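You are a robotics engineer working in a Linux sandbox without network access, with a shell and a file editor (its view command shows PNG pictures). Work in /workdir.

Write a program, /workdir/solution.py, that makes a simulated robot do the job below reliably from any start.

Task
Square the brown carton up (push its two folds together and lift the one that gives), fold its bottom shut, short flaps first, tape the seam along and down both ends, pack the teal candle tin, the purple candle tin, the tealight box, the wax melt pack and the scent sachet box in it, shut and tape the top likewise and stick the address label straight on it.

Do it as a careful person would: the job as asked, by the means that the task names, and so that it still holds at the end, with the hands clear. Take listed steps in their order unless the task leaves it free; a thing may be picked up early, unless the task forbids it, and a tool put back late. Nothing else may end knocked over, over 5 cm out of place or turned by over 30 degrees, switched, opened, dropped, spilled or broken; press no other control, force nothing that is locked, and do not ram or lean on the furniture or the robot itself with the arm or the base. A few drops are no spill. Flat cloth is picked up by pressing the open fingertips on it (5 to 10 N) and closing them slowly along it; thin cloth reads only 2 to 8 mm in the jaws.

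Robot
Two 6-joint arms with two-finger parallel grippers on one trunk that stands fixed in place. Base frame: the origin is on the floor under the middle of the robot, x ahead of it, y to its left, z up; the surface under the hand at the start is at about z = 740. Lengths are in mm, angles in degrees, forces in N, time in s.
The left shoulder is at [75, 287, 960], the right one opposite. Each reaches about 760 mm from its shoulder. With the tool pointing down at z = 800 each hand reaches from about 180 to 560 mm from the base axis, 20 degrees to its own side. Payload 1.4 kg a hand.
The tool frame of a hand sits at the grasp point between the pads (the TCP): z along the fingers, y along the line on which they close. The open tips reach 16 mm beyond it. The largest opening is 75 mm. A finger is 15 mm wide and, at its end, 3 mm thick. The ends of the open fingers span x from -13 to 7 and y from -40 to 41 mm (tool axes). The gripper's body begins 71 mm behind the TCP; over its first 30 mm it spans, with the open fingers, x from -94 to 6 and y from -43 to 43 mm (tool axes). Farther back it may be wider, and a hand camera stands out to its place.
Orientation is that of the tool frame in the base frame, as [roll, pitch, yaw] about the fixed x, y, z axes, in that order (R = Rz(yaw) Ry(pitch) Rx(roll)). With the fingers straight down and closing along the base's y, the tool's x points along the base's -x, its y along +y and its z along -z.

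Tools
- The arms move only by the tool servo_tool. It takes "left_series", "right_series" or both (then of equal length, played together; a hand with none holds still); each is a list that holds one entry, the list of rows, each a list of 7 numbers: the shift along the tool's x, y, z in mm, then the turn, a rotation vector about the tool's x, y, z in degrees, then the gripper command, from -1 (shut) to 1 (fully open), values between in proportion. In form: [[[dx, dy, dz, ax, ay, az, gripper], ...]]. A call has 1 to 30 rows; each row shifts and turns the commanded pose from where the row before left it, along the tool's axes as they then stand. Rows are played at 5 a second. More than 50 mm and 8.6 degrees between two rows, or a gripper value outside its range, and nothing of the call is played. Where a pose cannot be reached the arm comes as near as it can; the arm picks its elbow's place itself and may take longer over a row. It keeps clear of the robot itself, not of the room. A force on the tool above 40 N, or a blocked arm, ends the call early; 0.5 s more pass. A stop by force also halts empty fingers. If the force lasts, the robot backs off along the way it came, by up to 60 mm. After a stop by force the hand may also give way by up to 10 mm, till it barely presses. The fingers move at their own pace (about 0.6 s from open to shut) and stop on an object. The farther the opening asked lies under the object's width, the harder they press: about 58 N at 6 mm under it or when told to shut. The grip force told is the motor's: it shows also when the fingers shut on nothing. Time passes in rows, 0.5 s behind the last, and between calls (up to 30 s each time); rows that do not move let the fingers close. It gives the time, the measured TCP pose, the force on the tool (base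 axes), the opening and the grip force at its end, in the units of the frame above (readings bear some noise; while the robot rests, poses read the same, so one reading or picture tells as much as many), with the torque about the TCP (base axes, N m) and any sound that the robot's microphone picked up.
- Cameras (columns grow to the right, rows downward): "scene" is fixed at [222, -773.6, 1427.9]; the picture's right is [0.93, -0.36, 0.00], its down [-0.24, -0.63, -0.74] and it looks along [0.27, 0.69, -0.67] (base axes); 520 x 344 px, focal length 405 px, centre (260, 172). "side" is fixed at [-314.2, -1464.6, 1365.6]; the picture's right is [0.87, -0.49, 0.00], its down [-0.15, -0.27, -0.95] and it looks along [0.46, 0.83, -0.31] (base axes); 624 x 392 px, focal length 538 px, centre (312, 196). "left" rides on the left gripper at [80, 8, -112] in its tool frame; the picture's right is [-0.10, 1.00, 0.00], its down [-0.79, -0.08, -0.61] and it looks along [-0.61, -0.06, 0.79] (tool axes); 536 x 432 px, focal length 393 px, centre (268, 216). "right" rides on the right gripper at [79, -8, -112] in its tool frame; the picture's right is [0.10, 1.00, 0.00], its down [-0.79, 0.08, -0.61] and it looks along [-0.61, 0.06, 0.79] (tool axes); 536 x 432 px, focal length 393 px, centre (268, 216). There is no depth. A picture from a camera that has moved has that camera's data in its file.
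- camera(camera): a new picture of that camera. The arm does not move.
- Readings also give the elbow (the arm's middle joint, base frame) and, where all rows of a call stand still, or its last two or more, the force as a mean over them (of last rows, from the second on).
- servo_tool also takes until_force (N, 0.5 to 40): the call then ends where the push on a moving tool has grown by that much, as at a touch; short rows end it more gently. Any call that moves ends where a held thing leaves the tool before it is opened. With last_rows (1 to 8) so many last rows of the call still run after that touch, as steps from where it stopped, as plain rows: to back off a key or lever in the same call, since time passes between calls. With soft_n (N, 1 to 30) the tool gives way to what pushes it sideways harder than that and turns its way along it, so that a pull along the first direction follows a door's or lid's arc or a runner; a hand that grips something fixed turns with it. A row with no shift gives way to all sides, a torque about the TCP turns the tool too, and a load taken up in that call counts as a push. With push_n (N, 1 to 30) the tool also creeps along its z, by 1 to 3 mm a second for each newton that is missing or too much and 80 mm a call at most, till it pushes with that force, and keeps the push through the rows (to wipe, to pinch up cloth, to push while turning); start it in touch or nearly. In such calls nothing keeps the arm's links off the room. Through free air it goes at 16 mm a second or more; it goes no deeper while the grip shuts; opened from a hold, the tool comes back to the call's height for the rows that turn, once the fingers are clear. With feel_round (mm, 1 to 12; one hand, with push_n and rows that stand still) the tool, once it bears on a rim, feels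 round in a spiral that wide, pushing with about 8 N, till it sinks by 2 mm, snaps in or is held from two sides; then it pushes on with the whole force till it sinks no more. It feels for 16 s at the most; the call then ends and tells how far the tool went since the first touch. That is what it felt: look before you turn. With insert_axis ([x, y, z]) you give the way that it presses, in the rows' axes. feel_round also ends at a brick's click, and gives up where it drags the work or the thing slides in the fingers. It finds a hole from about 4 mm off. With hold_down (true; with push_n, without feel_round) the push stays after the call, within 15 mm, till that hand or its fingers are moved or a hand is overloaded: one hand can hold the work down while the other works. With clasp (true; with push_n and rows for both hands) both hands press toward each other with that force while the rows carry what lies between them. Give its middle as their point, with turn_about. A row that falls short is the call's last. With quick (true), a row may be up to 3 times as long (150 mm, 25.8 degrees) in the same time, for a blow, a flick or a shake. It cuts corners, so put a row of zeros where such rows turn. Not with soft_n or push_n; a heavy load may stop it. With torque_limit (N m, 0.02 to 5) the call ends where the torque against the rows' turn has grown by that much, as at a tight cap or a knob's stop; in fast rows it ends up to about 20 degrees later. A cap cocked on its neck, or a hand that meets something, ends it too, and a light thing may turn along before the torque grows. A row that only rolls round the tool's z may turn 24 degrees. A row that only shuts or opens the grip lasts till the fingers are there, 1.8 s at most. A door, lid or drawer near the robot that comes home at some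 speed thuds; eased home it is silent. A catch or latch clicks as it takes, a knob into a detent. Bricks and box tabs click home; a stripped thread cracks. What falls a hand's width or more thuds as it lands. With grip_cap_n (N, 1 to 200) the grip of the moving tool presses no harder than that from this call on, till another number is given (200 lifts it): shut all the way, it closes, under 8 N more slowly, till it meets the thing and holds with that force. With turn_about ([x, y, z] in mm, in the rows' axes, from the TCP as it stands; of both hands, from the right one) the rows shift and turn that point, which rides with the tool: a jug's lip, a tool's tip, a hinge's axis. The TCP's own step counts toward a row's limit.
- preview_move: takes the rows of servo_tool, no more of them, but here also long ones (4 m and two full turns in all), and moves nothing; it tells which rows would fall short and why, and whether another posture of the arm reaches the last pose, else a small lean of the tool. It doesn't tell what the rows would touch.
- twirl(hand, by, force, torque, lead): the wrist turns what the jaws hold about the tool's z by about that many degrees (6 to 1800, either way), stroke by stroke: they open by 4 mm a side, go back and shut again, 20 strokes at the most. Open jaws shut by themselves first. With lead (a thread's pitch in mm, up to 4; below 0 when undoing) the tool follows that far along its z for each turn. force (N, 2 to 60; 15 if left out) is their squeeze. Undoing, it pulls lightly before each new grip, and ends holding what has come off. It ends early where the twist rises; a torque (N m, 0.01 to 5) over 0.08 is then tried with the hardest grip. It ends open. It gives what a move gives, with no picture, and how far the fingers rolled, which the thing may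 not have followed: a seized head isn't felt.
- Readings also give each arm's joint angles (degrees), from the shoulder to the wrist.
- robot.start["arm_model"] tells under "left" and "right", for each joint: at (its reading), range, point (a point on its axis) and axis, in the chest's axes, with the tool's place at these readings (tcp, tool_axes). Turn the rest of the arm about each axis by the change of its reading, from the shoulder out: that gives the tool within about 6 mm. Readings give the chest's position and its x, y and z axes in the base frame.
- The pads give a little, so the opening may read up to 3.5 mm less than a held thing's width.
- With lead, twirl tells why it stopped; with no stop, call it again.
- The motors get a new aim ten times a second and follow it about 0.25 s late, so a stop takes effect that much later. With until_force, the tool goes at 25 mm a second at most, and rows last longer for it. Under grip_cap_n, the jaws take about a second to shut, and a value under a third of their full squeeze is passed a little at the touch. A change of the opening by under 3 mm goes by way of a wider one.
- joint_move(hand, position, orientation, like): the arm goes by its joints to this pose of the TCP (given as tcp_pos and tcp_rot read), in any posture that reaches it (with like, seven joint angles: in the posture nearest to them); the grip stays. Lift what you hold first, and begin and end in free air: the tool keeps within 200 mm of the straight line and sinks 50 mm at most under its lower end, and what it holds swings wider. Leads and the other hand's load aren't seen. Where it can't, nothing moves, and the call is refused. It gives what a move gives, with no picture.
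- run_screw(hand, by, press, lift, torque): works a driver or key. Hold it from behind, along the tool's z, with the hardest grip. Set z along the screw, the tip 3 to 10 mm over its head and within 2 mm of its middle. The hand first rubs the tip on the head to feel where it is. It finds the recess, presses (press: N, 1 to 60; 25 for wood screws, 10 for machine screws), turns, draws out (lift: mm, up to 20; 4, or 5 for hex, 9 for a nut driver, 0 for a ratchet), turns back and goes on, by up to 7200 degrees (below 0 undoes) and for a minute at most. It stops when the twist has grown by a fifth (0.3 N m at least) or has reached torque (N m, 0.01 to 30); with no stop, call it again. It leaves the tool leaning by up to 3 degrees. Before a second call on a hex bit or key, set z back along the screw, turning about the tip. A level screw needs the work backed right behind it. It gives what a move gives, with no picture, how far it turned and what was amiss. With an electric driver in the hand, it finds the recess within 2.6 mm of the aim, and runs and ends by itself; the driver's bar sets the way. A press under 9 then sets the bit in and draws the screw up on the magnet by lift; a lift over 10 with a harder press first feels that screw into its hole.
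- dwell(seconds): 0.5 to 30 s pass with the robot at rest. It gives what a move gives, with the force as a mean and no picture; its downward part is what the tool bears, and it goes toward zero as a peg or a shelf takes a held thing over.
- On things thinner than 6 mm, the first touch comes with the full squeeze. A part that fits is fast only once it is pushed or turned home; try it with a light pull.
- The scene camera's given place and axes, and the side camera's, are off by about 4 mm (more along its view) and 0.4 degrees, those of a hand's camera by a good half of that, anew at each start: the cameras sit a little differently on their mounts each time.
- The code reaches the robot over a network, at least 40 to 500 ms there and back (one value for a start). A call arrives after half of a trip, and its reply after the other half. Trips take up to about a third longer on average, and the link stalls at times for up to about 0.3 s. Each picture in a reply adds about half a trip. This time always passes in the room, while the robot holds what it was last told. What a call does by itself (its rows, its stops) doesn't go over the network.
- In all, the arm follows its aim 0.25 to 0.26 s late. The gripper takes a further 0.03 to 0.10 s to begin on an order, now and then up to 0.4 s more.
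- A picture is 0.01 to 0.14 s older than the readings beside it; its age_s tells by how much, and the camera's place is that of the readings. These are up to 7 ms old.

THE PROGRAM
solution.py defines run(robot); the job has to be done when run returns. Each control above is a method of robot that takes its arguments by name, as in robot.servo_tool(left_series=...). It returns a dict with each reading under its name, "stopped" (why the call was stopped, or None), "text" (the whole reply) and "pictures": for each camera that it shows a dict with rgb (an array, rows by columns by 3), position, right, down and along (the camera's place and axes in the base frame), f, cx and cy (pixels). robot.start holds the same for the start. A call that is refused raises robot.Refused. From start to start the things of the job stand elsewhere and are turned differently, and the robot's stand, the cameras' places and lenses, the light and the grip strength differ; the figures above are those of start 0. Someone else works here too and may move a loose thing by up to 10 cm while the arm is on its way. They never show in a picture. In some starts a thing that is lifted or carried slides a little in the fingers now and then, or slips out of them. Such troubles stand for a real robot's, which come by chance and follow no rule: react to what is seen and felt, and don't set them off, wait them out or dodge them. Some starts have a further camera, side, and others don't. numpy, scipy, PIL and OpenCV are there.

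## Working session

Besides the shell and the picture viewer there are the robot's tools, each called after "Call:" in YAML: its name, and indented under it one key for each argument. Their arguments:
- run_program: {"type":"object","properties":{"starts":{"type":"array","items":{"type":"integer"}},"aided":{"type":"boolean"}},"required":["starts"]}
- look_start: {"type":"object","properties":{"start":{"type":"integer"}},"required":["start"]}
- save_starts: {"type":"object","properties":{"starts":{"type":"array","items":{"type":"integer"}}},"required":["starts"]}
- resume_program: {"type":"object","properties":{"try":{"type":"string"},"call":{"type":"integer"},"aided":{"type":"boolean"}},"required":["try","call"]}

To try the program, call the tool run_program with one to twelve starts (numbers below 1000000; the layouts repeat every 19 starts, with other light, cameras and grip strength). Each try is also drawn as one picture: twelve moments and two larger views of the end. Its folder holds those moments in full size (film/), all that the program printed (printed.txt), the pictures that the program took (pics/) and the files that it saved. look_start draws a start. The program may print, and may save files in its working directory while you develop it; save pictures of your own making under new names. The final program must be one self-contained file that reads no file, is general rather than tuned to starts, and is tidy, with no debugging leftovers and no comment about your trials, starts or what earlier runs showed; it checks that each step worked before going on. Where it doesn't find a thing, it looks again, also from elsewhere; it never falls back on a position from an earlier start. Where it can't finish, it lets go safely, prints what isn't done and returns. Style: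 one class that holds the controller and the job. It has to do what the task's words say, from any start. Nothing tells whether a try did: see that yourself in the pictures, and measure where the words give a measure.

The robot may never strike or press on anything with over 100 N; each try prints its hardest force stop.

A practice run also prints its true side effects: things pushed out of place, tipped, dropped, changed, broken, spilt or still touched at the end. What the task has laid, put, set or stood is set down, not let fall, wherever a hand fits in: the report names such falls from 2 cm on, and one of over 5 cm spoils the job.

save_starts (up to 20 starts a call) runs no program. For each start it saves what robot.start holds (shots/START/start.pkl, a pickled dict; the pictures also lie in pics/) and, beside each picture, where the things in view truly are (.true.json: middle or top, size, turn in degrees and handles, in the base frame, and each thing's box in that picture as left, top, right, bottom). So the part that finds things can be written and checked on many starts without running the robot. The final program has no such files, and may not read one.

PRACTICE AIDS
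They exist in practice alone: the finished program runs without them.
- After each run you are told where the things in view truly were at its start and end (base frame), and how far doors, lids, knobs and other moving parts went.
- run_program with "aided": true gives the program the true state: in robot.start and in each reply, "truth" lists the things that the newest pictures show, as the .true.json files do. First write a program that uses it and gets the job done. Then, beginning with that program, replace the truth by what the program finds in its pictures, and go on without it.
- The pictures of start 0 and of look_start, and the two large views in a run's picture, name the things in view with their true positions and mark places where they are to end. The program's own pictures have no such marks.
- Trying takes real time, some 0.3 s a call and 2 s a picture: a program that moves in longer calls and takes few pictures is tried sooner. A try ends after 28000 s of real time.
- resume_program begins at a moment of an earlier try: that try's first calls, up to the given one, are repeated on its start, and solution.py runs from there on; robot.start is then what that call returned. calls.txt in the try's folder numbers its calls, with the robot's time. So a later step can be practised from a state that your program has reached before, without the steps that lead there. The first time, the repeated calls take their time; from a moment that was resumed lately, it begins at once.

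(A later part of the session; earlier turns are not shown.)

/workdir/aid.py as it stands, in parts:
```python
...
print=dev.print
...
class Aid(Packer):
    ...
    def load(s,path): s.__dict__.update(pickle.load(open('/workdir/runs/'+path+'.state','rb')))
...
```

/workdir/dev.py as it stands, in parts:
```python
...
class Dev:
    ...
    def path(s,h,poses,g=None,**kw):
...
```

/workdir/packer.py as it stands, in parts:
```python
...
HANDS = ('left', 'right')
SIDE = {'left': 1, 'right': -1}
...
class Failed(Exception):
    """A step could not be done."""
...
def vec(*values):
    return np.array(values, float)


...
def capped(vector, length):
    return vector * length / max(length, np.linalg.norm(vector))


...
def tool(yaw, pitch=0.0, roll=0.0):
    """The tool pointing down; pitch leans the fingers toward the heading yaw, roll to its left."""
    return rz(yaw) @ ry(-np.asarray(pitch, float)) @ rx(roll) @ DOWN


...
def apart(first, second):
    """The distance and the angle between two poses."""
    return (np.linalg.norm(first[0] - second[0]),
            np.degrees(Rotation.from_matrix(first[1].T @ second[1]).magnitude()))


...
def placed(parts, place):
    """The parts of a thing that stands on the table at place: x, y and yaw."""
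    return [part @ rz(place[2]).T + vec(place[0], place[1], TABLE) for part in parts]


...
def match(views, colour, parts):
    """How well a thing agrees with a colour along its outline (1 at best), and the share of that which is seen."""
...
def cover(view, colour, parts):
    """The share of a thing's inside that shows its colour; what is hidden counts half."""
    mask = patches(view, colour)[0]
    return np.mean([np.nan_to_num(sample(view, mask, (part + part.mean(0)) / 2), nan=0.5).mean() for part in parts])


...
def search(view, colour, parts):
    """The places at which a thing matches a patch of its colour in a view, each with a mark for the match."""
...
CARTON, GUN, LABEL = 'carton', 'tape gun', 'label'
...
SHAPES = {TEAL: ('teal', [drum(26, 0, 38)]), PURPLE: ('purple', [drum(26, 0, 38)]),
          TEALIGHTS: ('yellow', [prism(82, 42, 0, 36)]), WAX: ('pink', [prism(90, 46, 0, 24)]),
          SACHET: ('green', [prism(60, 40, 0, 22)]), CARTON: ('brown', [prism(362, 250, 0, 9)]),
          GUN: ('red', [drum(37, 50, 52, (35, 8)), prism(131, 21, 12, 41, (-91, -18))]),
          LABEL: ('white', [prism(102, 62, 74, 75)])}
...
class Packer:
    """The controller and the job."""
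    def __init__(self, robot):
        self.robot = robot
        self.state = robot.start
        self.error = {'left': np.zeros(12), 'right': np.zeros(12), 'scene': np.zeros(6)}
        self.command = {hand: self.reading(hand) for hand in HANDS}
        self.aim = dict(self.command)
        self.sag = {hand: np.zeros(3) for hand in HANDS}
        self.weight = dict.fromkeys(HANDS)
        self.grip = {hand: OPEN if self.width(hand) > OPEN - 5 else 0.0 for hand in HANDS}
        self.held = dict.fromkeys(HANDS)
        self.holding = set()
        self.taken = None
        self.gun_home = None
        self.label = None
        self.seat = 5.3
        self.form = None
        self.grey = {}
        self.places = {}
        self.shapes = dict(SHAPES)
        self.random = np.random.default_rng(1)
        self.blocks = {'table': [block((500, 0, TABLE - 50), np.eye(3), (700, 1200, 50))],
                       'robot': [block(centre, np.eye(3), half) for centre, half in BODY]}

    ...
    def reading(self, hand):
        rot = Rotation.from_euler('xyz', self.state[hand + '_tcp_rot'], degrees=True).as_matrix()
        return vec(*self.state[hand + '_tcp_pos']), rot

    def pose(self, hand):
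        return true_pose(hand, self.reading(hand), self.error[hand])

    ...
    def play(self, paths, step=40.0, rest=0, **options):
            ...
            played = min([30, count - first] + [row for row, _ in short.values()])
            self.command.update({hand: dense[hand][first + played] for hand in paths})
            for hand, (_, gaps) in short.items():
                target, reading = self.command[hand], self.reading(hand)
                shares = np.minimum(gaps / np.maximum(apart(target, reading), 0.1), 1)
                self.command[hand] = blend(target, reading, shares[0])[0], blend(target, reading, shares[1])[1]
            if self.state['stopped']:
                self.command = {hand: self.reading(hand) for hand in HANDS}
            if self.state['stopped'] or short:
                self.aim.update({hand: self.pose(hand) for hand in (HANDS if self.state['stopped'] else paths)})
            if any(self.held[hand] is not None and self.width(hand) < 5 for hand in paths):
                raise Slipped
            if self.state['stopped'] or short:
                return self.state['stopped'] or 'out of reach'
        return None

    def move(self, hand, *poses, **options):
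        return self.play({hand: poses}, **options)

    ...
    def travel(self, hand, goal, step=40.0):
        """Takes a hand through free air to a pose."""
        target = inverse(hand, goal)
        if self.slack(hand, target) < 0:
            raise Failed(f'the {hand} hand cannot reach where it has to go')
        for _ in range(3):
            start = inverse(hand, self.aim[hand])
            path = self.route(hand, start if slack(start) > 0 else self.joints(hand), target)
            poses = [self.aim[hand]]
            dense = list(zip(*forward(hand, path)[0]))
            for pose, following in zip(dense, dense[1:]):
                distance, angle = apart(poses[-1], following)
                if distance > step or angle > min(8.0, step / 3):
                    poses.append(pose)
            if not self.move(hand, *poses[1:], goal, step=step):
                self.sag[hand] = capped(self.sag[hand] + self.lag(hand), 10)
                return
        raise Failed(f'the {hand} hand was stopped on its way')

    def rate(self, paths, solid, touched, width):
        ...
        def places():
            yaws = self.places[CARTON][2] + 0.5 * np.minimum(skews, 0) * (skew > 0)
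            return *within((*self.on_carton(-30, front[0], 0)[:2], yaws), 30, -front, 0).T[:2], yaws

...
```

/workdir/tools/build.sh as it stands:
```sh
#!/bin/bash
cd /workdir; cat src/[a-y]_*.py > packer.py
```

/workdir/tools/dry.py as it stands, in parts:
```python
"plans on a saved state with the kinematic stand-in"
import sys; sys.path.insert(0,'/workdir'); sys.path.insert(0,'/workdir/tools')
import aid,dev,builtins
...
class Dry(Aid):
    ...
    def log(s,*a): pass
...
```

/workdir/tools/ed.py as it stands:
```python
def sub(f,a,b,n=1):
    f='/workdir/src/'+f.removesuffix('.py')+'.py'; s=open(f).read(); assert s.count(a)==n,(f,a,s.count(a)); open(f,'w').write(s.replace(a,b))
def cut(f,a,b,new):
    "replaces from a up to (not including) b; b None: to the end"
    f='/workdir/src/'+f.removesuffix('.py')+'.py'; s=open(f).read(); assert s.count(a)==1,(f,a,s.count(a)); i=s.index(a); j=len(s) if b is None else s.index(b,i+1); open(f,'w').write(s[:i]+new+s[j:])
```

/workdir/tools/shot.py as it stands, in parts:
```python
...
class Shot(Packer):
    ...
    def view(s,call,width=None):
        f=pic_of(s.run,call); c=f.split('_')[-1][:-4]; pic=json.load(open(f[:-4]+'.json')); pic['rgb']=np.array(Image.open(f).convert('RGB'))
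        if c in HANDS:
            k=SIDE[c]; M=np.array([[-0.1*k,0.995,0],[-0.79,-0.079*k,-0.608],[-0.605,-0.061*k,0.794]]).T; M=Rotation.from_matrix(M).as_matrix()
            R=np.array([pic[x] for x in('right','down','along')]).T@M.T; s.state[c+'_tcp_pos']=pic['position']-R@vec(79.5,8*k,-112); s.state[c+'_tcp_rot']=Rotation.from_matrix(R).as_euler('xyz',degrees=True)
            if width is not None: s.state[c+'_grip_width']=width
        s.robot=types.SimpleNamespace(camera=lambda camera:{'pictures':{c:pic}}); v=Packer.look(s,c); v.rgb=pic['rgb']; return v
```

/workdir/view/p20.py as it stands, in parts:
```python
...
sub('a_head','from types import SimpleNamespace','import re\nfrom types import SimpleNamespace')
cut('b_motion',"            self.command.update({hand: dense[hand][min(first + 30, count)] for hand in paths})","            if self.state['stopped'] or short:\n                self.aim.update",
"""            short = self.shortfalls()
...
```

```bash
cd /workdir; python3 - <<'E'
import sys,pickle,glob,re
sys.path.insert(0,'/workdir')
import aid
from packer import *
for run in ['114_start102','114_start96','114_start110','114_start104']:
  fs=[f for f in glob.glob(f'runs/{run}/*@*.state')]
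  fs.sort(key=lambda f:int(re.search(r'@(\d+)',f).group(1)))
  print(run)
  for f in fs:
    d=pickle.load(open(f,'rb')); p=Packer.__new__(Packer); p.__dict__.update(d)
    o=[]
    for h in HANDS:
        c,r=p.command[h],p.reading(h)
        o.append(f"{h[0]} d{np.round(c[0]-r[0])} a{apart(c,r)[1]:.1f} sag{np.round(p.sag[h])}")
    big=max(np.linalg.norm(p.command[h][0]-p.reading(h)[0]) for h in HANDS)
    if run.endswith('102') or big>14: print(' ',f.split('/')[-1][:-6].ljust(16),*o)
E
sed -n 298,306p runs/114_start102/log.txt | cut -c1-250
```

```text
114_start102
  carry@35         l d[ 0. -0. -0.] a0.3 sag[ 0. -0. -0.] r d[2. 2. 1.] a0.1 sag[2. 3. 1.]
  carry@57         l d[ 2.  0. -2.] a0.4 sag[ 2.  0. -2.] r d[2. 2. 1.] a0.1 sag[2. 3. 1.]
  drag@79          l d[-0. -1.  1.] a0.5 sag[-1. -1.  1.] r d[2. 2. 1.] a0.1 sag[2. 3. 1.]
  square@96        l d[-0. -1.  0.] a0.5 sag[-1. -1.  1.] r d[-2. -1.  2.] a0.3 sag[-2. -1.  2.]
  stand_up@148     l d[ 2.  0. -0.] a0.3 sag[-1. -1.  0.] r d[2. 0. 3.] a0.2 sag[ 1.  1. -1.]
  fold@172         l d[ 0. -1.  2.] a0.9 sag[ 0. -1.  2.] r d[2. 1. 0.] a0.5 sag[2. 1. 1.]
  fold_long@191    l d[-0.  2.  1.] a0.5 sag[ 0. -1.  2.] r d[-0. -1.  1.] a0.3 sag[2. 1. 1.]
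  fold@194         l d[ 0.  1. -2.] a0.8 sag[ 0.  1. -2.] r d[ 1. -2.  0.] a0.2 sag[ 1. -2.  1.]
  fold_long@207    l d[-1.  1. -1.] a0.4 sag[ 0.  1. -2.] r d[-2. -1.  0.] a0.6 sag[ 1. -2.  1.]
  fold@210         l d[-1.  0.  3.] a0.7 sag[-1.  0.  3.] r d[ 0. -4.  1.] a0.6 sag[ 0. -3.  1.]
  take_gun@227     l d[-1.  1.  0.] a0.3 sag[-1.  0.  3.] r d[-1. -1.  1.] a0.7 sag[ 0. -3.  1.]
  shove@248        l d[2. 2. 2.] a0.2 sag[2. 1. 2.] r d[ 1. -1.  2.] a0.3 sag[ 1. -1.  2.]
  tape@262         l d[ 3.  1. -0.] a0.2 sag[ 3.  1. -0.] r d[2. 1. 3.] a0.4 sag[2. 1. 3.]
  hold_flaps@262   l d[ 3.  1. -0.] a0.2 sag[ 3.  1. -0.] r d[2. 1. 3.] a0.4 sag[2. 1. 3.]
  take_gun@271     l d[-26.  34. -33.] a11.5 sag[ 0. -0.  1.] r d[2. 0. 3.] a0.4 sag[2. 1. 3.]
  tape_up@286      l d[-26.  34. -33.] a11.4 sag[ 0. -0.  1.] r d[ 6.  1. 16.] a4.7 sag[3. 0. 4.]
  tape_down@307    l d[ -4.  35. -39.] a12.6 sag[-1.  1.  0.] r d[-2.  1. -8.] a2.0 sag[6. 0. 3.]
  shove@351        l d[-1.  5.  0.] a0.3 sag[-0.  4. -0.] r d[ 2. -1.  0.] a0.3 sag[ 2. -1.  0.]
  shove@365        l d[-2.  2.  4.] a0.3 sag[-2.  2.  4.] r d[ 1. -1.  1.] a0.4 sag[ 1. -1.  1.]
  stand_up@382     l d[-0.  3.  1.] a0.4 sag[-0.  3.  1.] r d[ 4. -2.  1.] a0.1 sag[ 3. -2.  2.]
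  carry@407        l d[-0. -0.  3.] a0.3 sag[-0. -0.  3.] r d[ 4. -2.  1.] a0.1 sag[ 3. -2.  2.]
  stow@428         l d[-0. -1.  5.] a0.5 sag[-0. -1.  4.] r d[ 4. -2.  1.] a0.1 sag[ 3. -2.  2.]
  carry@456        l d[ 0. -0.  4.] a0.3 sag[-0. -1.  4.] r d[ 1. -0.  5.] a0.6 sag[ 4. -0.  2.]
  stow@479         l d[-1.  1.  5.] a0.3 sag[-1.  1.  5.] r d[ 1. -2.  1.] a0.2 sag[ 1. -2.  1.]
  carry@507        l d[-1.  1.  5.] a0.3 sag[-1.  1.  5.] r d[ 1. -1.  2.] a0.3 sag[ 1. -1.  2.]
  stow@528         l d[-2.  2.  6.] a0.6 sag[-1.  2.  6.] r d[ 4. -3.  1.] a0.4 sag[ 5. -3.  1.]
  draw_in@554      l d[-2.  2.  5.] a0.6 sag[-1.  2.  6.] r d[ 1. -1.  3.] a0.4 sag[-14. -13.  -2.]
  draw_in@576      l d[0. 5. 4.] a0.5 sag[0. 5. 4.] r d[ 0. -3.  2.] a0.5 sag[ 0. -3.  2.]
  draw_in@594      l d[-4.  2. -1.] a0.6 sag[-4.  2. -1.] r d[ 1. -4.  2.] a0.5 sag[ 0. -3.  2.]
  carry@610        l d[2. 1. 4.] a0.4 sag[2. 1. 4.] r d[ 1. -4.  2.] a0.4 sag[ 0. -3.  2.]
  carry@631        l d[7. 8. 3.] a1.8 sag[6. 7. 4.] r d[ 1.  1. -0.] a0.4 sag[1. 1. 0.]
  carry@653        l d[3. 9. 3.] a2.0 sag[2. 9. 4.] r d[ 1.  0. -0.] a0.4 sag[1. 1. 0.]
  stow@674         l d[ 2. 13.  1.] a1.7 sag[ 1. 10.  1.] r d[ 1.  0. -1.] a0.4 sag[1. 1. 0.]
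  carry@704        l d[ 3. 13. -0.] a1.8 sag[ 1. 10.  1.] r d[-1. -0.  2.] a0.7 sag[-0. -1. -0.]
  stow@725         l d[ 2. 10.  2.] a1.9 sag[ 1. 10.  2.] r d[-1.  3.  1.] a0.3 sag[-1.  2.  1.]
  fold@760         l d[-1.  6.  5.] a2.0 sag[-1.  5.  5.] r d[-1.  2.  1.] a0.3 sag[-1.  2.  1.]
  fold@784         l d[2. 2. 1.] a0.6 sag[2. 2. 1.] r d[ 4.  2. -2.] a3.3 sag[ 4.  3. -1.]
  fold_long@797    l d[ -7.  12. -20.] a4.8 sag[2. 2. 1.] r d[2. 3. 0.] a3.6 sag[ 4.  3. -1.]
  fold@798         l d[ -7.  12. -20.] a4.8 sag[2. 2. 1.] r d[2. 2. 6.] a3.7 sag[2. 3. 6.]
  fold_long@820    l d[-0.  1.  5.] a0.8 sag[2. 2. 1.] r d[-2.  0.  9.] a3.7 sag[2. 3. 6.]
  fold@826         l d[ 1. -0.  8.] a1.4 sag[ 1. -1.  7.] r d[-0. -1.  6.] a3.2 sag[ 0. -0.  7.]
  shove@848        l d[ 0.  3. -7.] a0.7 sag[ 0.  3. -6.] r d[  5.  -6. -15.] a3.9 sag[ 3. -3. -9.]
  shove@864        l d[ 3.  1. -5.] a0.7 sag[ 3.  1. -5.] r d[  2.  -2. -12.] a3.5 sag[  2.  -1. -10.]
  hold_flaps@889   l d[ 1.  2. -4.] a0.6 sag[ 1.  2. -4.] r d[  2.  -4. -10.] a3.3 sag[ 2. -3. -9.]
  tape@889         l d[ 1.  2. -4.] a0.6 sag[ 1.  2. -4.] r d[  2.  -4. -10.] a3.3 sag[ 2. -3. -9.]
  take_gun@897     l d[-23.  36. -34.] a11.5 sag[-1.  0.  1.] r d[  2.  -5. -10.] a3.2 sag[ 2. -3. -9.]
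  shove@913        l d[ 3.  2. -5.] a0.4 sag[ 3.  1. -5.] r d[  6.  -1. -16.] a3.8 sag[ 3.  0. -9.]
  shove@930        l d[-1.  1. -5.] a0.8 sag[-1.  1. -4.] r d[  4.  -3. -12.] a3.5 sag[ 3. -2. -9.]
  hold_flaps@948   l d[ 2. -1. -5.] a0.9 sag[ 1. -1. -4.] r d[  5.  -1. -15.] a3.4 sag[  3.   0. -10.]
  tape@948         l d[ 2. -1. -5.] a0.9 sag[ 1. -1. -4.] r d[  5.  -1. -15.] a3.4 sag[  3.   0. -10.]
  take_gun@958     l d[-23.  36. -36.] a11.6 sag[-1.  3.  0.] r d[  5.  -1. -14.] a3.4 sag[  3.   0. -10.]
  shove@974        l d[-1.  2. -4.] a0.6 sag[-1.  1. -4.] r d[  6.  -3. -12.] a3.6 sag[ 4. -1. -9.]
  shove@991        l d[ 3.  2. -4.] a0.5 sag[ 3.  2. -4.] r d[  5.   0. -12.] a3.4 sag[ 4.  1. -9.]
  hold_flaps@1008  l d[ 2.  2. -5.] a0.6 sag[ 2.  1. -5.] r d[  5.   0. -12.] a3.2 sag[ 4.  1. -9.]
  tape@1008        l d[ 2.  2. -5.] a0.6 sag[ 2.  1. -5.] r d[  5.   0. -12.] a3.2 sag[ 4.  1. -9.]
  take_gun@1018    l d[-21.  35. -31.] a10.8 sag[ 2. -0.  5.] r d[  5.  -0. -12.] a3.2 sag[ 4.  1. -9.]
  shove@1034       l d[ 1.  1. -6.] a0.6 sag[ 1. -0. -6.] r d[  5.   0. -12.] a3.5 sag[ 4.  1. -9.]
  hold_flaps@1051  l d[ 3.  0. -6.] a1.0 sag[ 2. -0. -5.] r d[  3.  -1. -12.] a3.1 sag[  2.   0. -10.]
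  tape@1051        l d[ 3.  0. -6.] a1.0 sag[ 2. -0. -5.] r d[  3.  -1. -12.] a3.1 sag[  2.   0. -10.]
  take_gun@1061    l d[-21.  36. -34.] a11.0 sag[0. 3. 1.] r d[  3.  -1. -13.] a3.3 sag[  2.   0. -10.]
  shove@1077       l d[ 3.  3. -3.] a0.6 sag[ 3.  3. -3.] r d[  6.  -3. -13.] a3.5 sag[ 4. -1. -9.]
  hold_flaps@1102  l d[ 4.  1. -1.] a0.9 sag[ 4.  1. -1.] r d[ 7.  0. -8.] a3.2 sag[ 7.  1. -7.]
  tape@1102        l d[ 4.  1. -1.] a0.9 sag[ 4.  1. -1.] r d[ 7.  0. -8.] a3.2 sag[ 7.  1. -7.]
  take_gun@1112    l d[-23.  35. -33.] a11.0 sag[-1.  3.  3.] r d[ 8. -0. -8.] a3.2 sag[ 7.  1. -7.]
  shove@1130       l d[ 3. -1. -3.] a1.0 sag[ 3. -1. -3.] r d[  3.  -3. -12.] a3.3 sag[ 3. -2. -9.]
  tape@1146        l d[ 1. -1. -0.] a1.0 sag[ 1. -0.  0.] r d[  4.  -0. -13.] a3.3 sag[  3.   0. -10.]
  hold_flaps@1146  l d[ 1. -1. -0.] a1.0 sag[ 1. -0.  0.] r d[  4.  -0. -13.] a3.3 sag[  3.   0. -10.]
  take_gun@1154    l d[-26.  32. -28.] a11.3 sag[-3. -6.  7.] r d[  4.  -1. -12.] a3.3 sag[  3.   0. -10.]
114_start96
  shove@351        l d[ -3.  -3. -15.] a1.2 sag[ -2.  -2. -10.] r d[  8.   1. -13.] a3.1 sag[ 6.  1. -8.]
  hold_flaps@365   l d[ -2.  -4. -15.] a1.2 sag[-1. -3. -9.] r d[  9.   0. -16.] a3.1 sag[ 5.  0. -8.]
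  tape@365         l d[ -2.  -4. -15.] a1.2 sag[-1. -3. -9.] r d[  9.   0. -16.] a3.1 sag[ 5.  0. -8.]
  take_gun@375     l d[-21.  31. -28.] a10.6 sag[ 3. -0.  3.] r d[  9.  -1. -16.] a3.1 sag[ 5.  0. -8.]
  draw_in@393      l d[  4.  -9. -38.] a4.0 sag[  1.  -3. -10.] r d[-3. -1. -2.] a0.4 sag[-3. -1. -2.]
  draw_in@410      l d[  4.  -9. -38.] a4.1 sag[  1.  -3. -10.] r d[-1. -1.  2.] a0.1 sag[ 1. -0.  1.]
  draw_in@429      l d[  5.  -9. -38.] a4.1 sag[  1.  -3. -10.] r d[-2. -1.  0.] a0.1 sag[ 1. -0. -0.]
  take_gun@448     l d[  5.  -9. -38.] a4.1 sag[  1.  -3. -10.] r d[-1.  1.  0.] a0.1 sag[ 1.  1. -1.]
  take_gun@467     l d[  6.  -5. -30.] a3.6 sag[  2.  -2. -10.] r d[-0.  0. -1.] a0.3 sag[-1.  0. -1.]
  take_gun@512     l d[-0. 36. -0.] a11.1 sag[ 1. -1. 12.] r d[-1. -1. -1.] a0.0 sag[-1. -1. -1.]
  take_gun@530     l d[  2.  -1. -20.] a2.8 sag[  1.  -1. -10.] r d[-2. -3. -3.] a0.6 sag[-2. -3. -3.]
  shove@548        l d[  2.  -1. -21.] a2.8 sag[  1.  -1. -10.] r d[-3.  1.  0.] a0.2 sag[-3.  1.  0.]
  tape@563         l d[  5.  -2. -23.] a3.0 sag[  2.  -1. -10.] r d[-2.  1.  1.] a0.3 sag[-3.  2.  1.]
  hold_flaps@563   l d[  5.  -2. -23.] a3.0 sag[  2.  -1. -10.] r d[-2.  1.  1.] a0.3 sag[-3.  2.  1.]
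  take_gun@572     l d[-24.  28. -23.] a9.5 sag[ 1. -5.  8.] r d[-2.  1.  1.] a0.3 sag[-3.  2.  1.]
  tape_up@587      l d[-23.  28. -22.] a9.5 sag[ 1. -5.  8.] r d[ 6. -2. 16.] a4.6 sag[ 2. -2.  6.]
  tape_down@609    l d[  2.   4. -42.] a9.3 sag[-0. -6.  7.] r d[-3.  2. -1.] a0.7 sag[7. 3. 6.]
  shove@651        l d[  6.  -4. -22.] a3.1 sag[ 3. -2. -9.] r d[-2. -1. -1.] a0.2 sag[-2. -2. -1.]
  shove@675        l d[  6.  -2. -21.] a3.0 sag[  3.  -1. -10.] r d[-1. -1. -2.] a0.4 sag[-1. -0. -1.]
  shove@689        l d[  5.  -1. -24.] a3.0 sag[  2.  -1. -10.] r d[-1.  1.  0.] a0.4 sag[-1.  1.  0.]
  shove@712        l d[  8.  -4. -22.] a3.1 sag[ 3. -2. -9.] r d[-2.  1. -3.] a0.3 sag[-2.  1. -3.]
  stow@726         l d[  7.  -4. -21.] a2.9 sag[ 3. -2. -9.] r d[ 1.  1. -1.] a0.1 sag[ 1.  1. -1.]
  carry@754        l d[  7.  -4. -21.] a2.8 sag[ 3. -2. -9.] r d[-2. -0.  1.] a0.7 sag[2. 3. 2.]
  stow@778         l d[  8.  -2. -21.] a2.8 sag[ 3. -1. -9.] r d[ 1. -1. -3.] a0.4 sag[ 1. -0. -5.]
  stow@805         l d[  8.  -2. -20.] a2.7 sag[ 3. -1. -9.] r d[1. 2. 0.] a0.5 sag[1. 2. 0.]
  carry@829        l d[  8.  -2. -21.] a2.8 sag[ 3. -1. -9.] r d[-1.  2.  0.] a0.5 sag[ 1.  2. -1.]
  stow@854         l d[  9.  -4. -21.] a2.6 sag[ 4. -2. -9.] r d[ 1.  1. -2.] a0.6 sag[ 1.  1. -2.]
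  carry@879        l d[  9.  -5. -22.] a2.7 sag[ 4. -2. -9.] r d[1. 3. 3.] a1.0 sag[-1.  3.  1.]
  fold_long@947    l d[-10.  12. -20.] a6.0 sag[-0.  0. -1.] r d[-2.  2.  1.] a0.2 sag[ 1.  2. -3.]
  fold@948         l d[-10.  13. -20.] a6.0 sag[-0.  0. -1.] r d[-2.  1. -1.] a0.2 sag[-2.  2. -1.]
  take_gun@1019    l d[-27.  38. -31.] a12.2 sag[-1. -1.  0.] r d[-4.  3. -0.] a0.3 sag[-4.  3.  0.]
  tape_up@1033     l d[-27.  38. -31.] a12.2 sag[-1. -1.  0.] r d[ 6. -1. 13.] a3.8 sag[ 2. -1.  4.]
  tape_down@1053   l d[ -7.  33. -55.] a14.3 sag[-2.  0. -3.] r d[-2.  2. -3.] a0.9 sag[5. 1. 4.]
114_start110
  take_gun@391     l d[-28.  36. -32.] a12.4 sag[-3. -2.  1.] r d[ 1. -2.  0.] a0.3 sag[ 0. -2.  0.]
  tape_up@406      l d[-28.  36. -32.] a12.4 sag[-3. -2.  1.] r d[ 4. -2. 14.] a4.1 sag[ 1. -3.  5.]
  tape_down@425    l d[-18.  36. -46.] a14.3 sag[-4. -3.  0.] r d[-4. -1. -9.] a2.7 sag[ 5. -3.  4.]
  take_gun@1052    l d[-36.  37. -43.] a12.8 sag[-5. -2. -2.] r d[ 0.  0. -1.] a0.3 sag[ 0. -0. -1.]
  take_gun@1120    l d[-36.  35. -42.] a12.7 sag[-4. -2.  0.] r d[2. 1. 1.] a0.3 sag[2. 3. 0.]
114_start104
  take_gun@301     l d[-25.  37. -37.] a12.2 sag[-1.  2. -4.] r d[ 1.  2. -0.] a0.4 sag[ 1.  3. -0.]
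  tape_up@317      l d[-25.  37. -37.] a12.2 sag[-1.  2. -4.] r d[ 8. -2. 15.] a4.1 sag[ 5. -3.  5.]
  tape_down@336    l d[ 13.  22. -55.] a14.4 sag[-1.  2. -1.] r d[-0.  0. -7.] a1.4 sag[7. 1. 3.]
754 shown scent sachet box 2800.0 R(416 -97 954)(-3 -0 -1) C(487 -80 792)y-53t90 c(-32 40 26)y81t0 c(22 49 25)y48t6 kw=92 lbf=90 lw=88 rw=88 s(-10 39 56)y-2t0 t(1 -25 25)y-2t0 w(-11 -22 66)y-2t90
##### scent call 754 t 1492.5 wall ser:41/306/91s cam:8/0/6s serF:1/8/6s cpu 2s
757 spot carton (421 -133 -53) moved (6 -8 -0) 0.95 1.00 err ?
757 plan folding 0.62 [-29. -53.  67.  -0. -34.  15.  15. -11.  30.] 1.4s
760 spot carton (420 -132 -53) moved (-1 1 -0) 0.97 0.60 err (-8 -3 0)
  STOP 777 stopped in row 2 (right hand): the force on the tool passed its limit at 41 N (the readings are from after the stop); the commanded pose is now the measured one
777 held [[2.8, 4.5, 3.8, 2.3, 6.8, 3.4], [5.8, 2.4, 3.4, 3.7, 4.3, 16.4]] miss [13. 43.] L(424 -38 851)(-2 8 3) R(480 -153 828)(2 -4 14) C(508 -121 792)y-56t90 c(-34 40 26)y81t1 c(20 48 25)y48t6 fbf=90 ltf=15 lw=88 rbf=90 rtf=82 rw=88 s(-10 38 56)y-
778 let go L(379 22 943)(-1 1 -1) R(527 -228 937)(-4 0 -2) C(522 -140 792)y-59t90 c(-34 40 26)y82t1 c(21 48 25)y48t6 kw=92 ltf=13 lw=88 rbf=90 rtf=43 rw=88 s(-10 39 56)y-1t1 t(0 -25 25)y-2t0 w(-13 -21 66)y-2t90
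778 plan folding 0.62 [-28. -53.  56.  -1. -36.  16.  15.  14.  32.] 1.3s
```

```bash
cd /workdir; python3 - <<'E'
import sys; sys.path.insert(0,'/workdir/tools')
from ed import *
sub('b_motion',"        self.holding = set()\n","        self.holding = set()\n        self.astray = set()\n")
sub('b_motion',"""            if self.state['stopped'] or short:
                self.aim.update({hand: self.pose(hand) for hand in (HANDS if self.state['stopped'] else paths)})
""","""            if self.state['stopped'] or short:
                halted = HANDS if self.state['stopped'] else paths
                self.aim.update({hand: self.pose(hand) for hand in halted})
                self.astray.update(halted)
""")
sub('b_motion',"""                self.sag[hand] = capped(self.sag[hand] + self.lag(hand), 10)
                return
        raise Failed(f'the {hand} hand was stopped on its way')
""","""                if hand in self.astray and self.held[hand] is None:
                    self.realign(hand)
                self.sag[hand] = capped(self.sag[hand] + self.lag(hand), 10)
                return
        raise Failed(f'the {hand} hand was stopped on its way')

    def realign(self, hand):
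        \"\"\"After a stop the commanded pose is known only roughly. A hand at rest in free air shows what it is.\"\"\"
        distance, angle = apart(self.command[hand], self.reading(hand))
        self.log('realign', hand, round(distance), round(angle, 1))
        if distance < 8 and angle < 1.1:
            self.astray.remove(hand)
        else:
            self.command[hand], self.sag[hand] = self.reading(hand), np.zeros(3)
            self.move(hand, self.aim[hand])
""")
E
sed -n '/^def consensus/,/^def [a-z]*(/p;/^def candidates/,/^def /p' src/a_sight.py | head -70; grep -n "^def " src/a_sight.py; sed -n 1,14p runs/114_start97/log.txt | cut -c1-200; cat tools/dry.py | head -40; head -c 600 runs/114_start97/calls.txt
```

```text
def consensus(views, colour, parts, behind):
    """The (view, place) finds of a thing that agree with each other, the most telling one first.

    What lies at a greater x than behind is no part of the job.
    """
    found = [(view, *find) for view in views for find in search(view, colour, parts) if find[0][0] < behind]
    if not found:
        return []
    spots = np.array([place[:2] for _, place, _ in found])
    marks = vec(*[mark for *_, mark in found]) ** 2
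    gaps = np.linalg.norm(spots[:, None] - spots, axis=-1)
    best = found[(marks * (1 + 3 * np.exp(-(gaps / 45) ** 2) @ marks)).argmax()][1]
    period = 360 if len(parts) > 1 else 180 if len(parts[0]) < 24 else 1
    agreeing = {}
    for view, place, mark in sorted(found, key=lambda find: (find[1] is not best, -find[2])):
        if np.linalg.norm((place - best)[:2]) < 60 and abs(wrap(place[2] - best[2], period)) < 15:
            agreeing.setdefault(id(view), (view, place))
    return list(agreeing.values())


# Each thing's colour and its convex parts
TEAL, PURPLE, TEALIGHTS, WAX, SACHET = ('teal candle tin', 'purple candle tin', 'tealight box', 'wax melt pack',
                                        'scent sachet box')
CARTON, GUN, LABEL = 'carton', 'tape gun', 'label'
GOODS = (TEAL, PURPLE, TEALIGHTS, WAX, SACHET)
SHAPES = {TEAL: ('teal', [drum(26, 0, 38)]), PURPLE: ('purple', [drum(26, 0, 38)]),
          TEALIGHTS: ('yellow', [prism(82, 42, 0, 36)]), WAX: ('pink', [prism(90, 46, 0, 24)]),
          SACHET: ('green', [prism(60, 40, 0, 22)]), CARTON: ('brown', [prism(362, 250, 0, 9)]),
          GUN: ('red', [drum(37, 50, 52, (35, 8)), prism(131, 21, 12, 41, (-91, -18))]),
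          LABEL: ('white', [prism(102, 62, 74, 75)])}
# The goods, when they lie on another side
TIPPED = {**dict.fromkeys((TEAL, PURPLE), [[drum(26, -19, 19)[np.arange(48) % 6 < 2] @ rx(90) + 26 * UP]]),
          TEALIGHTS: [[prism(82, 36, 0, 42)], [prism(42, 36, 0, 82)]], WAX: [[prism(90, 24, 0, 46)]],
          SACHET: [[prism(60, 22, 0, 40)], [prism(40, 22, 0, 60)]]}
# The room that things take up, where that is more than their colour shows
BULK = {GUN: [prism(116, 116, 0, 58, (35, 8)), prism(131, 24, 0, 42, (-91, -18)), prism(110, 70, 0, 54, (112, -32))],
        LABEL: [prism(122, 120, 0, 75, (35, 0)), prism(100, 60, 72, 77)]}
LOOKOUTS = [('left', (330, 300)), ('left', (560, 300)), ('left', (700, 120)), ('right', (640, -80)),
            ('right', (330, -30)), ('right', (560, -620)), ('right', (350, -620)), ('right', (450, -300))]
# The goods' slots: along and across the carton, over the table, and the hand's yaw and roll there.
# They leave room for the right short flap to swing down, so the flat goods lie on the others.
SLOTS = {TEAL: (-38, 36, 8, -18, 12), PURPLE: (16, 34, 8, 183, 16), TEALIGHTS: (-5, -26, 8, 180, -2),
         WAX: (-20, -23, 44, 0, -8), SACHET: (-14, 35, 46, 0, 16)}
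# How far the hand swerves above a slot to pass the goods beside it: along, across and in roll
SWERVES = {PURPLE: (6, 0, 0), TEALIGHTS: (0, -4, -4)}
# The pitch and the offset of the grips with which the hand gets them there
GRIPS = {TEAL: (-15, 4), PURPLE: (-12, 2), TEALIGHTS: (-9, -15), WAX: (-10, -4), SACHET: (-13, -8)}
3:def prism(length, width, low, high, middle=(0, 0)):
9:def drum(radius, low, high, middle=(0, 0)):
15:def carton(across, top, long, skew):
25:def placed(parts, place):
30:def corrected(pose, error):
35:def true_pose(hand, pose, error):
41:def read_pose(hand, pose, error):
47:def true_camera(view, error):
56:def project(view, spots):
62:def cast(view, pixels, height):
69:def sample(view, image, spots):
77:def brightening(views, lines, normals):
86:def coloured(view, colour):
94:def contours_of(mask):
98:def mend(mask):
108:def patches(view, colour):
123:def outside(pixels, spots):
131:def misfit(view, pixels, parts):
136:def magnification(view, parts):
141:def rim(view, colour, parts, gate):
147:def refine(residuals, numbers, expected, spread, rounds):
163:def fit(views, colour, shape, guess, gates=(30, 10, 4)):
177:def match(views, colour, parts):
205:def cover(view, colour, parts):
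211:def midst(pixels):
215:def search(view, colour, parts):
245:def consensus(views, colour, parts, behind):
32 edge 401.23633225653987 0.059 0.002 C(323 -225 742)y-90t0 kw=178
32 layout 184.0 [ 285.  -200.   -91.3] [ 422.5 -215.   -63.9] [ 425.  -212.5  -67. ] [ 239.8 -249.3 -177.2] [474.2  15.6   0.6] [ 384.4 -569.5  -99. ] C(323 -225 742)y-90t0 kw=178
##### survey call 32 t 65.3 wall ser:18/247/56s cam:14/0/13s cpu 5s
32 plan carrying -1.00 [ 34. -19. -31.  -4.] 0.2s
    why left slack -2@1 q[ 33.  85.  15.  65.  59. -63.]; solid -15 label ball -35 moment 1; touched 44 table ball -42 moment 1; gap 437@1
34 spot tealight box (501 -97 79) moved (-8 -11 -1) 1.00 0.67 err (4 13 0)
38 took tealight box 42.5 R(501 -101 753)(-0 -0 1) kw=178
45 put tealight box [-1.5  0.  -6.4] R(532 -391 758)(0 -0 2) kw=178
49 spot tealight box (550 -393 8) moved (15 -3 1) 0.90 0.70 err (15 -10 1)
52 spot scent sachet box (221 110 -20) moved (-18 14 -0) 0.89 0.78 err (-9 17 0)
54 spot scent sachet box (219 111 -20) moved (-2 1 -0) 0.88 1.00 err (-11 18 0)
58 took scent sachet box 39.6 R(219 110 748)(0 -0 1) C(323 -225 742)y-90t0
66 put scent sachet box [ 0.9 -0.8 -3.9] R(227 170 749)(0 -2 5) C(323 -225 742)y-90t0
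70 spot scent sachet box (225 171 -27) moved (-0 1 -0) 1.00 1.00 err (-13 19 0)
"plans on a saved state with the kinematic stand-in"
import sys; sys.path.insert(0,'/workdir'); sys.path.insert(0,'/workdir/tools')
import aid,dev,builtins
from aid import *
from fake import Fake
aid.print=print=builtins.print
class Dry(Aid):
        st=pickle.load(open('/workdir/runs/'+path+'.state','rb'))
        r=Fake(17,dict(st['command'])); Packer.__init__(s,r); s.__dict__.update(st); s.state=r.start; s.state['stopped']=None; r.s['stopped']=None
    def look(s,c): return None
    def spot(s,n,v,*a): return True
    def log(s,*a): pass
    def cam(s,c): pass
    def feel(s,steps,count,give): return {h:s.tip(h)+(17 if np.abs(steps[h][2])<1 else 9)*steps[h]/np.linalg.norm(steps[h]) for h in steps}
1 3.0 s servo_tool
2 6.2 s servo_tool
3 6.2 s camera
4 10.1 s servo_tool
5 10.2 s camera
6 12.8 s servo_tool
7 12.9 s camera
8 17.6 s servo_tool
9 17.6 s camera
10 21.5 s servo_tool
11 21.6 s camera
12 26.1 s servo_tool
13 26.1 s camera
14 29.0 s servo_tool
15 29.1 s camera
16 35.0 s servo_tool
17 36.8 s servo_tool
18 36.9 s camera
19 39.3 s servo_tool
20 39.4 s camera
21 42.7 s servo_tool
22 42.8 s camera
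23 46.1 s servo_tool
24 46.2 s camera
25 49.1 s servo_tool
26 49.1 s camera
27 52.0 s servo_tool
28 52.1 s camera
29 56.8 s servo_tool
30 62.4 s servo_tool
31 62.5 s camera
32 65.3 s servo_t
```

```bash
cd /workdir; cat tools/shot.py | head -60; sed -n 177,243p src/a_sight.py; cat runs/114_start97/pics/003_scene.json; ls runs/114_start97/pics | head -40 | tr '\n' ' '; for r in runs/114_* runs/11[0-3]_*; do grep -h " layout " $r/log.txt | grep -o "C(.*" | head -1; done | sort | uniq | head -30
```

```text
"views rebuilt from a run's pictures"
import sys; sys.path.insert(0,'/workdir'); sys.path.insert(0,'/workdir/tools')
import json,glob,os,pickle,types
from PIL import Image
from packer import *
def pic_of(run,call):
    "the picture taken by this call"
    L=[l.split() for l in open(f'/workdir/runs/{run}/calls.txt')]; n=sum(1 for l in L if l[0].isdigit() and int(l[0])<=call and l[3]=='camera')
    P=sorted(f for f in glob.glob(f'/workdir/runs/{run}/pics/*.png') if not os.path.basename(f).startswith('000'))
    P.sort(key=lambda f:int(os.path.basename(f).split('_')[0])); return P[n-1]
class Shot(Packer):
        s.__dict__.update(pickle.load(open('/workdir/runs/'+path+'.state','rb'))); s.run=path.split('/')[0]; s.state=dict(s.state); s.quiet=False
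    def log(s,*a):
        if not s.quiet: print(*a)
    def view(s,call,width=None):
        f=pic_of(s.run,call); c=f.split('_')[-1][:-4]; pic=json.load(open(f[:-4]+'.json')); pic['rgb']=np.array(Image.open(f).convert('RGB'))
        if c in HANDS:
            k=SIDE[c]; M=np.array([[-0.1*k,0.995,0],[-0.79,-0.079*k,-0.608],[-0.605,-0.061*k,0.794]]).T; M=Rotation.from_matrix(M).as_matrix()
            R=np.array([pic[x] for x in('right','down','along')]).T@M.T; s.state[c+'_tcp_pos']=pic['position']-R@vec(79.5,8*k,-112); s.state[c+'_tcp_rot']=Rotation.from_matrix(R).as_euler('xyz',degrees=True)
            if width is not None: s.state[c+'_grip_width']=width
        s.robot=types.SimpleNamespace(camera=lambda camera:{'pictures':{c:pic}}); v=Packer.look(s,c); v.rgb=pic['rgb']; return v
def match(views, colour, parts):
    """How well a thing agrees with a colour along its outline (1 at best), and the share of that which is seen."""
    inner, outer, share = [], [], 0.0
    for view in views:
        size = magnification(view, parts)
        outlines = [project(view, part) for part in parts]
        ring = []
        for spots in outlines:
            corners = spots[cv2.convexHull(np.float32(spots), returnPoints=False)[:, 0]]
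            closed = np.vstack([corners, corners[:1]])
            run = np.concatenate([[0], np.cumsum(np.linalg.norm(np.diff(closed, axis=0), axis=1))])
            stops = np.linspace(0, run[-1], 61)
            ring.append(np.stack([np.interp(stops, run, closed[:, k]) for k in (0, 1)], -1))
        middles = np.vstack([(spots[1:] + spots[:-1]) / 2 for spots in ring])
        steps = np.vstack([np.diff(spots, axis=0) for spots in ring])
        normals = steps[:, ::-1] * (1, -1) / (np.linalg.norm(steps, axis=1)[:, None] + 1e-9) * (1.5 + 3 * size)
        bare = np.min([outside(middles + normals, spots) for spots in outlines], 0) > 0
        columns, rows = np.round(np.stack([middles - normals, middles + normals])[:, bare]).astype(int).transpose(2, 0, 1)
        height, width = view.clear.shape
        columns, rows = np.clip(columns, 0, width - 1), np.clip(rows, 0, height - 1)
        seen = (view.clear[rows, columns] > 1).all(0)
        within, without = patches(view, colour)[0][rows, columns][:, seen]
        inner += list(within)
        outer += list(without)
        share += seen.mean()
    return (np.mean(np.array(inner) > np.array(outer)) if inner else 0.0), share


def cover(view, colour, parts):
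    """The share of a thing's inside that shows its colour; what is hidden counts half."""
    mask = patches(view, colour)[0]
    return np.mean([np.nan_to_num(sample(view, mask, (part + part.mean(0)) / 2), nan=0.5).mean() for part in parts])


def midst(pixels):
    return (pixels.min(0) + pixels.max(0)) / 2


def search(view, colour, parts):
    """The places at which a thing matches a patch of its colour in a view, each with a mark for the match."""
    found = []
    for pixels in patches(view, colour)[1][:6]:
        guesses = []
        for part in parts:
            middle = part.mean(0)
            spots = cast(view, pixels, TABLE + middle[2])
            centre = cast(view, midst(pixels), TABLE + middle[2])
            span = np.ptp(spots, axis=0).max() / np.ptp(part, axis=0).max()
            if 0.3 < span < 3.5 and 120 < centre[0] < 900 and -850 < centre[1] < 560:
                shifts = (-45, 0, 45) if np.ptp(part[:, 0]) > 200 else [0]
                for yaw in range(-180, 180, 10) if len(parts) > 1 else range(-90, 90, 15) if len(part) < 24 else [0]:
                    place = vec(*(centre - rz(yaw) @ middle)[:2], yaw)
                    place += centre - cast(view, midst(project(view, placed([part], place)[0])), centre[2])
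                    guesses += [place + (x, y, 0) for x in shifts for y in shifts]

        def cost(place):
            there = placed(parts, place)
            errors = np.abs(misfit(view, pixels, there)) / magnification(view, there)
            return np.minimum(errors, 30).mean() - 30 * cover(view, colour, there)

        if guesses:
            place = fit([view], colour, lambda place: placed(parts, place), min(guesses, key=cost), (30, 12, 5))
            agreed, share = match([view], colour, placed(parts, place))
            if agreed > 0.6 and share > 0.3:
                found.append((place, (agreed - 0.6) / 0.4 * share))
    return found

000_left.json 000_left.png 000_right.json 000_right.png 000_scene.json 000_scene.png 000_side.json 000_side.png 004_scene.json 004_scene.png 006_left.json 006_left.png 009_left.json 009_left.png 011_left.json 011_left.png 014_left.json 014_left.png 016_left.json 016_left.png 019_left.json 019_left.png 023_right.json 023_right.png 025_right.json 025_right.png 028_right.json 028_right.png 030_right.json 030_right.png 033_right.json 033_right.png 035_right.json 035_right.png 040_left.json 040_left.png 044_right.json 044_right.png 062_right.json 062_right.png C(323 -225 742)y-90t0 kw=178
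C(330 -148 742)y-85t0 kw=178
C(350 -175 742)y-61t0
C(377 -168 742)y-69t0
C(402 -135 742)y-83t0
C(433 -73 742)y-102t0
C(457 -281 742)y-65t0
C(469 -157 742)y-123t0
C(474 -159 742)y-96t0
C(483 -95 742)y-92t0
C(504 -257 742)y-72t0cat: runs/114_start97/pics/003_scene.json: No such file or directory
grep: runs/110_start0/log.txt: No such file or directory
grep: runs/111_start0/log.txt: No such file or directory
grep: runs/112_start0/log.txt: No such file or directory
grep: runs/113_start0/log.txt: No such file or directory
```

```bash
cd /workdir; tools/build.sh; cat > /tmp/t.py <<'E'
import sys; sys.path.insert(0,'/workdir/tools')
from shot import *
np.set_printoptions(precision=1,suppress=True)
for run in sys.argv[1:]:
    p=Shot(run+'/survey'); p.error={k:0*v for k,v in p.error.items()}; p.grey={}
    for h in HANDS:
        p.state[h+'_tcp_pos']=vec(90,570*SIDE[h],980); p.state[h+'_tcp_rot']=Rotation.from_matrix(tool(80*SIDE[h])).as_euler('xyz',degrees=True)
    calls=[int(l.split()[0]) for l in open(f'/workdir/runs/{run}/calls.txt') if l[0].isdigit() and 'camera' in l][:13]
    V=[]
    for c in calls:
        V.append(p.view(c))
    colour,parts=SHAPES[CARTON]
    print(run,p.places[CARTON])
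    for k,v in enumerate(V):
        for place,mark in search(v,colour,parts):
            print(' ',k,v.name,place,round(mark,2),round(match([v],colour,placed(parts,place))[0],2),'all',np.round(match(V,colour,placed(parts,place)),2)*100, 'cover',round(cover(v,colour,placed(parts,place)),2),round(np.mean([cover(w,colour,placed(parts,place)) for w in V]),2))
E
python3 /tmp/t.py 114_start97 114_start96 114_start104 2>&1 | tail -50
```

```text
114_start97 [ 239.8 -249.3 -177.2]
  3 left [ 278.8 -272.5    5.2] 0.15 0.79 all [ 13. 321.] cover 0.75 0.56
  8 right [ 341.2 -288.1  -90.2] 0.01 0.61 all [ 13. 368.] cover 0.88 0.69
  9 right [ 261.  -318.7    7. ] 0.01 0.61 all [ 11. 292.] cover 0.62 0.54
114_start96 [ 419.9 -241.7  -67.6]
  0 scene [ 399.1 -238.7  -70. ] 1.0 1.0 all [ 40. 549.] cover 1.0 0.77
  3 left [ 385.7 -237.5  -70.1] 0.45 1.0 all [ 36. 508.] cover 0.75 0.75
  5 left [ 394.6 -243.5  -70.2] 0.81 0.95 all [ 46. 535.] cover 1.0 0.75
  8 right [ 373.1 -244.6  -68.2] 0.32 0.86 all [ 29. 492.] cover 0.88 0.74
  9 right [ 404.1 -214.6  -71.3] 0.27 0.73 all [ 17. 558.] cover 1.0 0.78
  12 right [ 424.9 -273.2  -62. ] 0.14 0.73 all [ 18. 517.] cover 0.88 0.75
114_start104 [ 332.4 -224.9  -84.4]
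  0 scene [ 328.  -231.5  -84.9] 1.0 1.0 all [ 50. 463.] cover 1.0 0.71
  3 left [ 334.5 -226.1  -87.3] 0.37 1.0 all [ 47. 474.] cover 0.88 0.73
  5 left [ 330.2 -232.4  -88.2] 0.46 0.8 all [ 55. 460.] cover 0.88 0.71
  8 right [ 332.6 -220.4  -83.4] 0.45 0.94 all [ 50. 472.] cover 0.88 0.72
  9 right [ 333.  -213.8  -84.3] 0.4 0.86 all [ 42. 474.] cover 1.0 0.73
```

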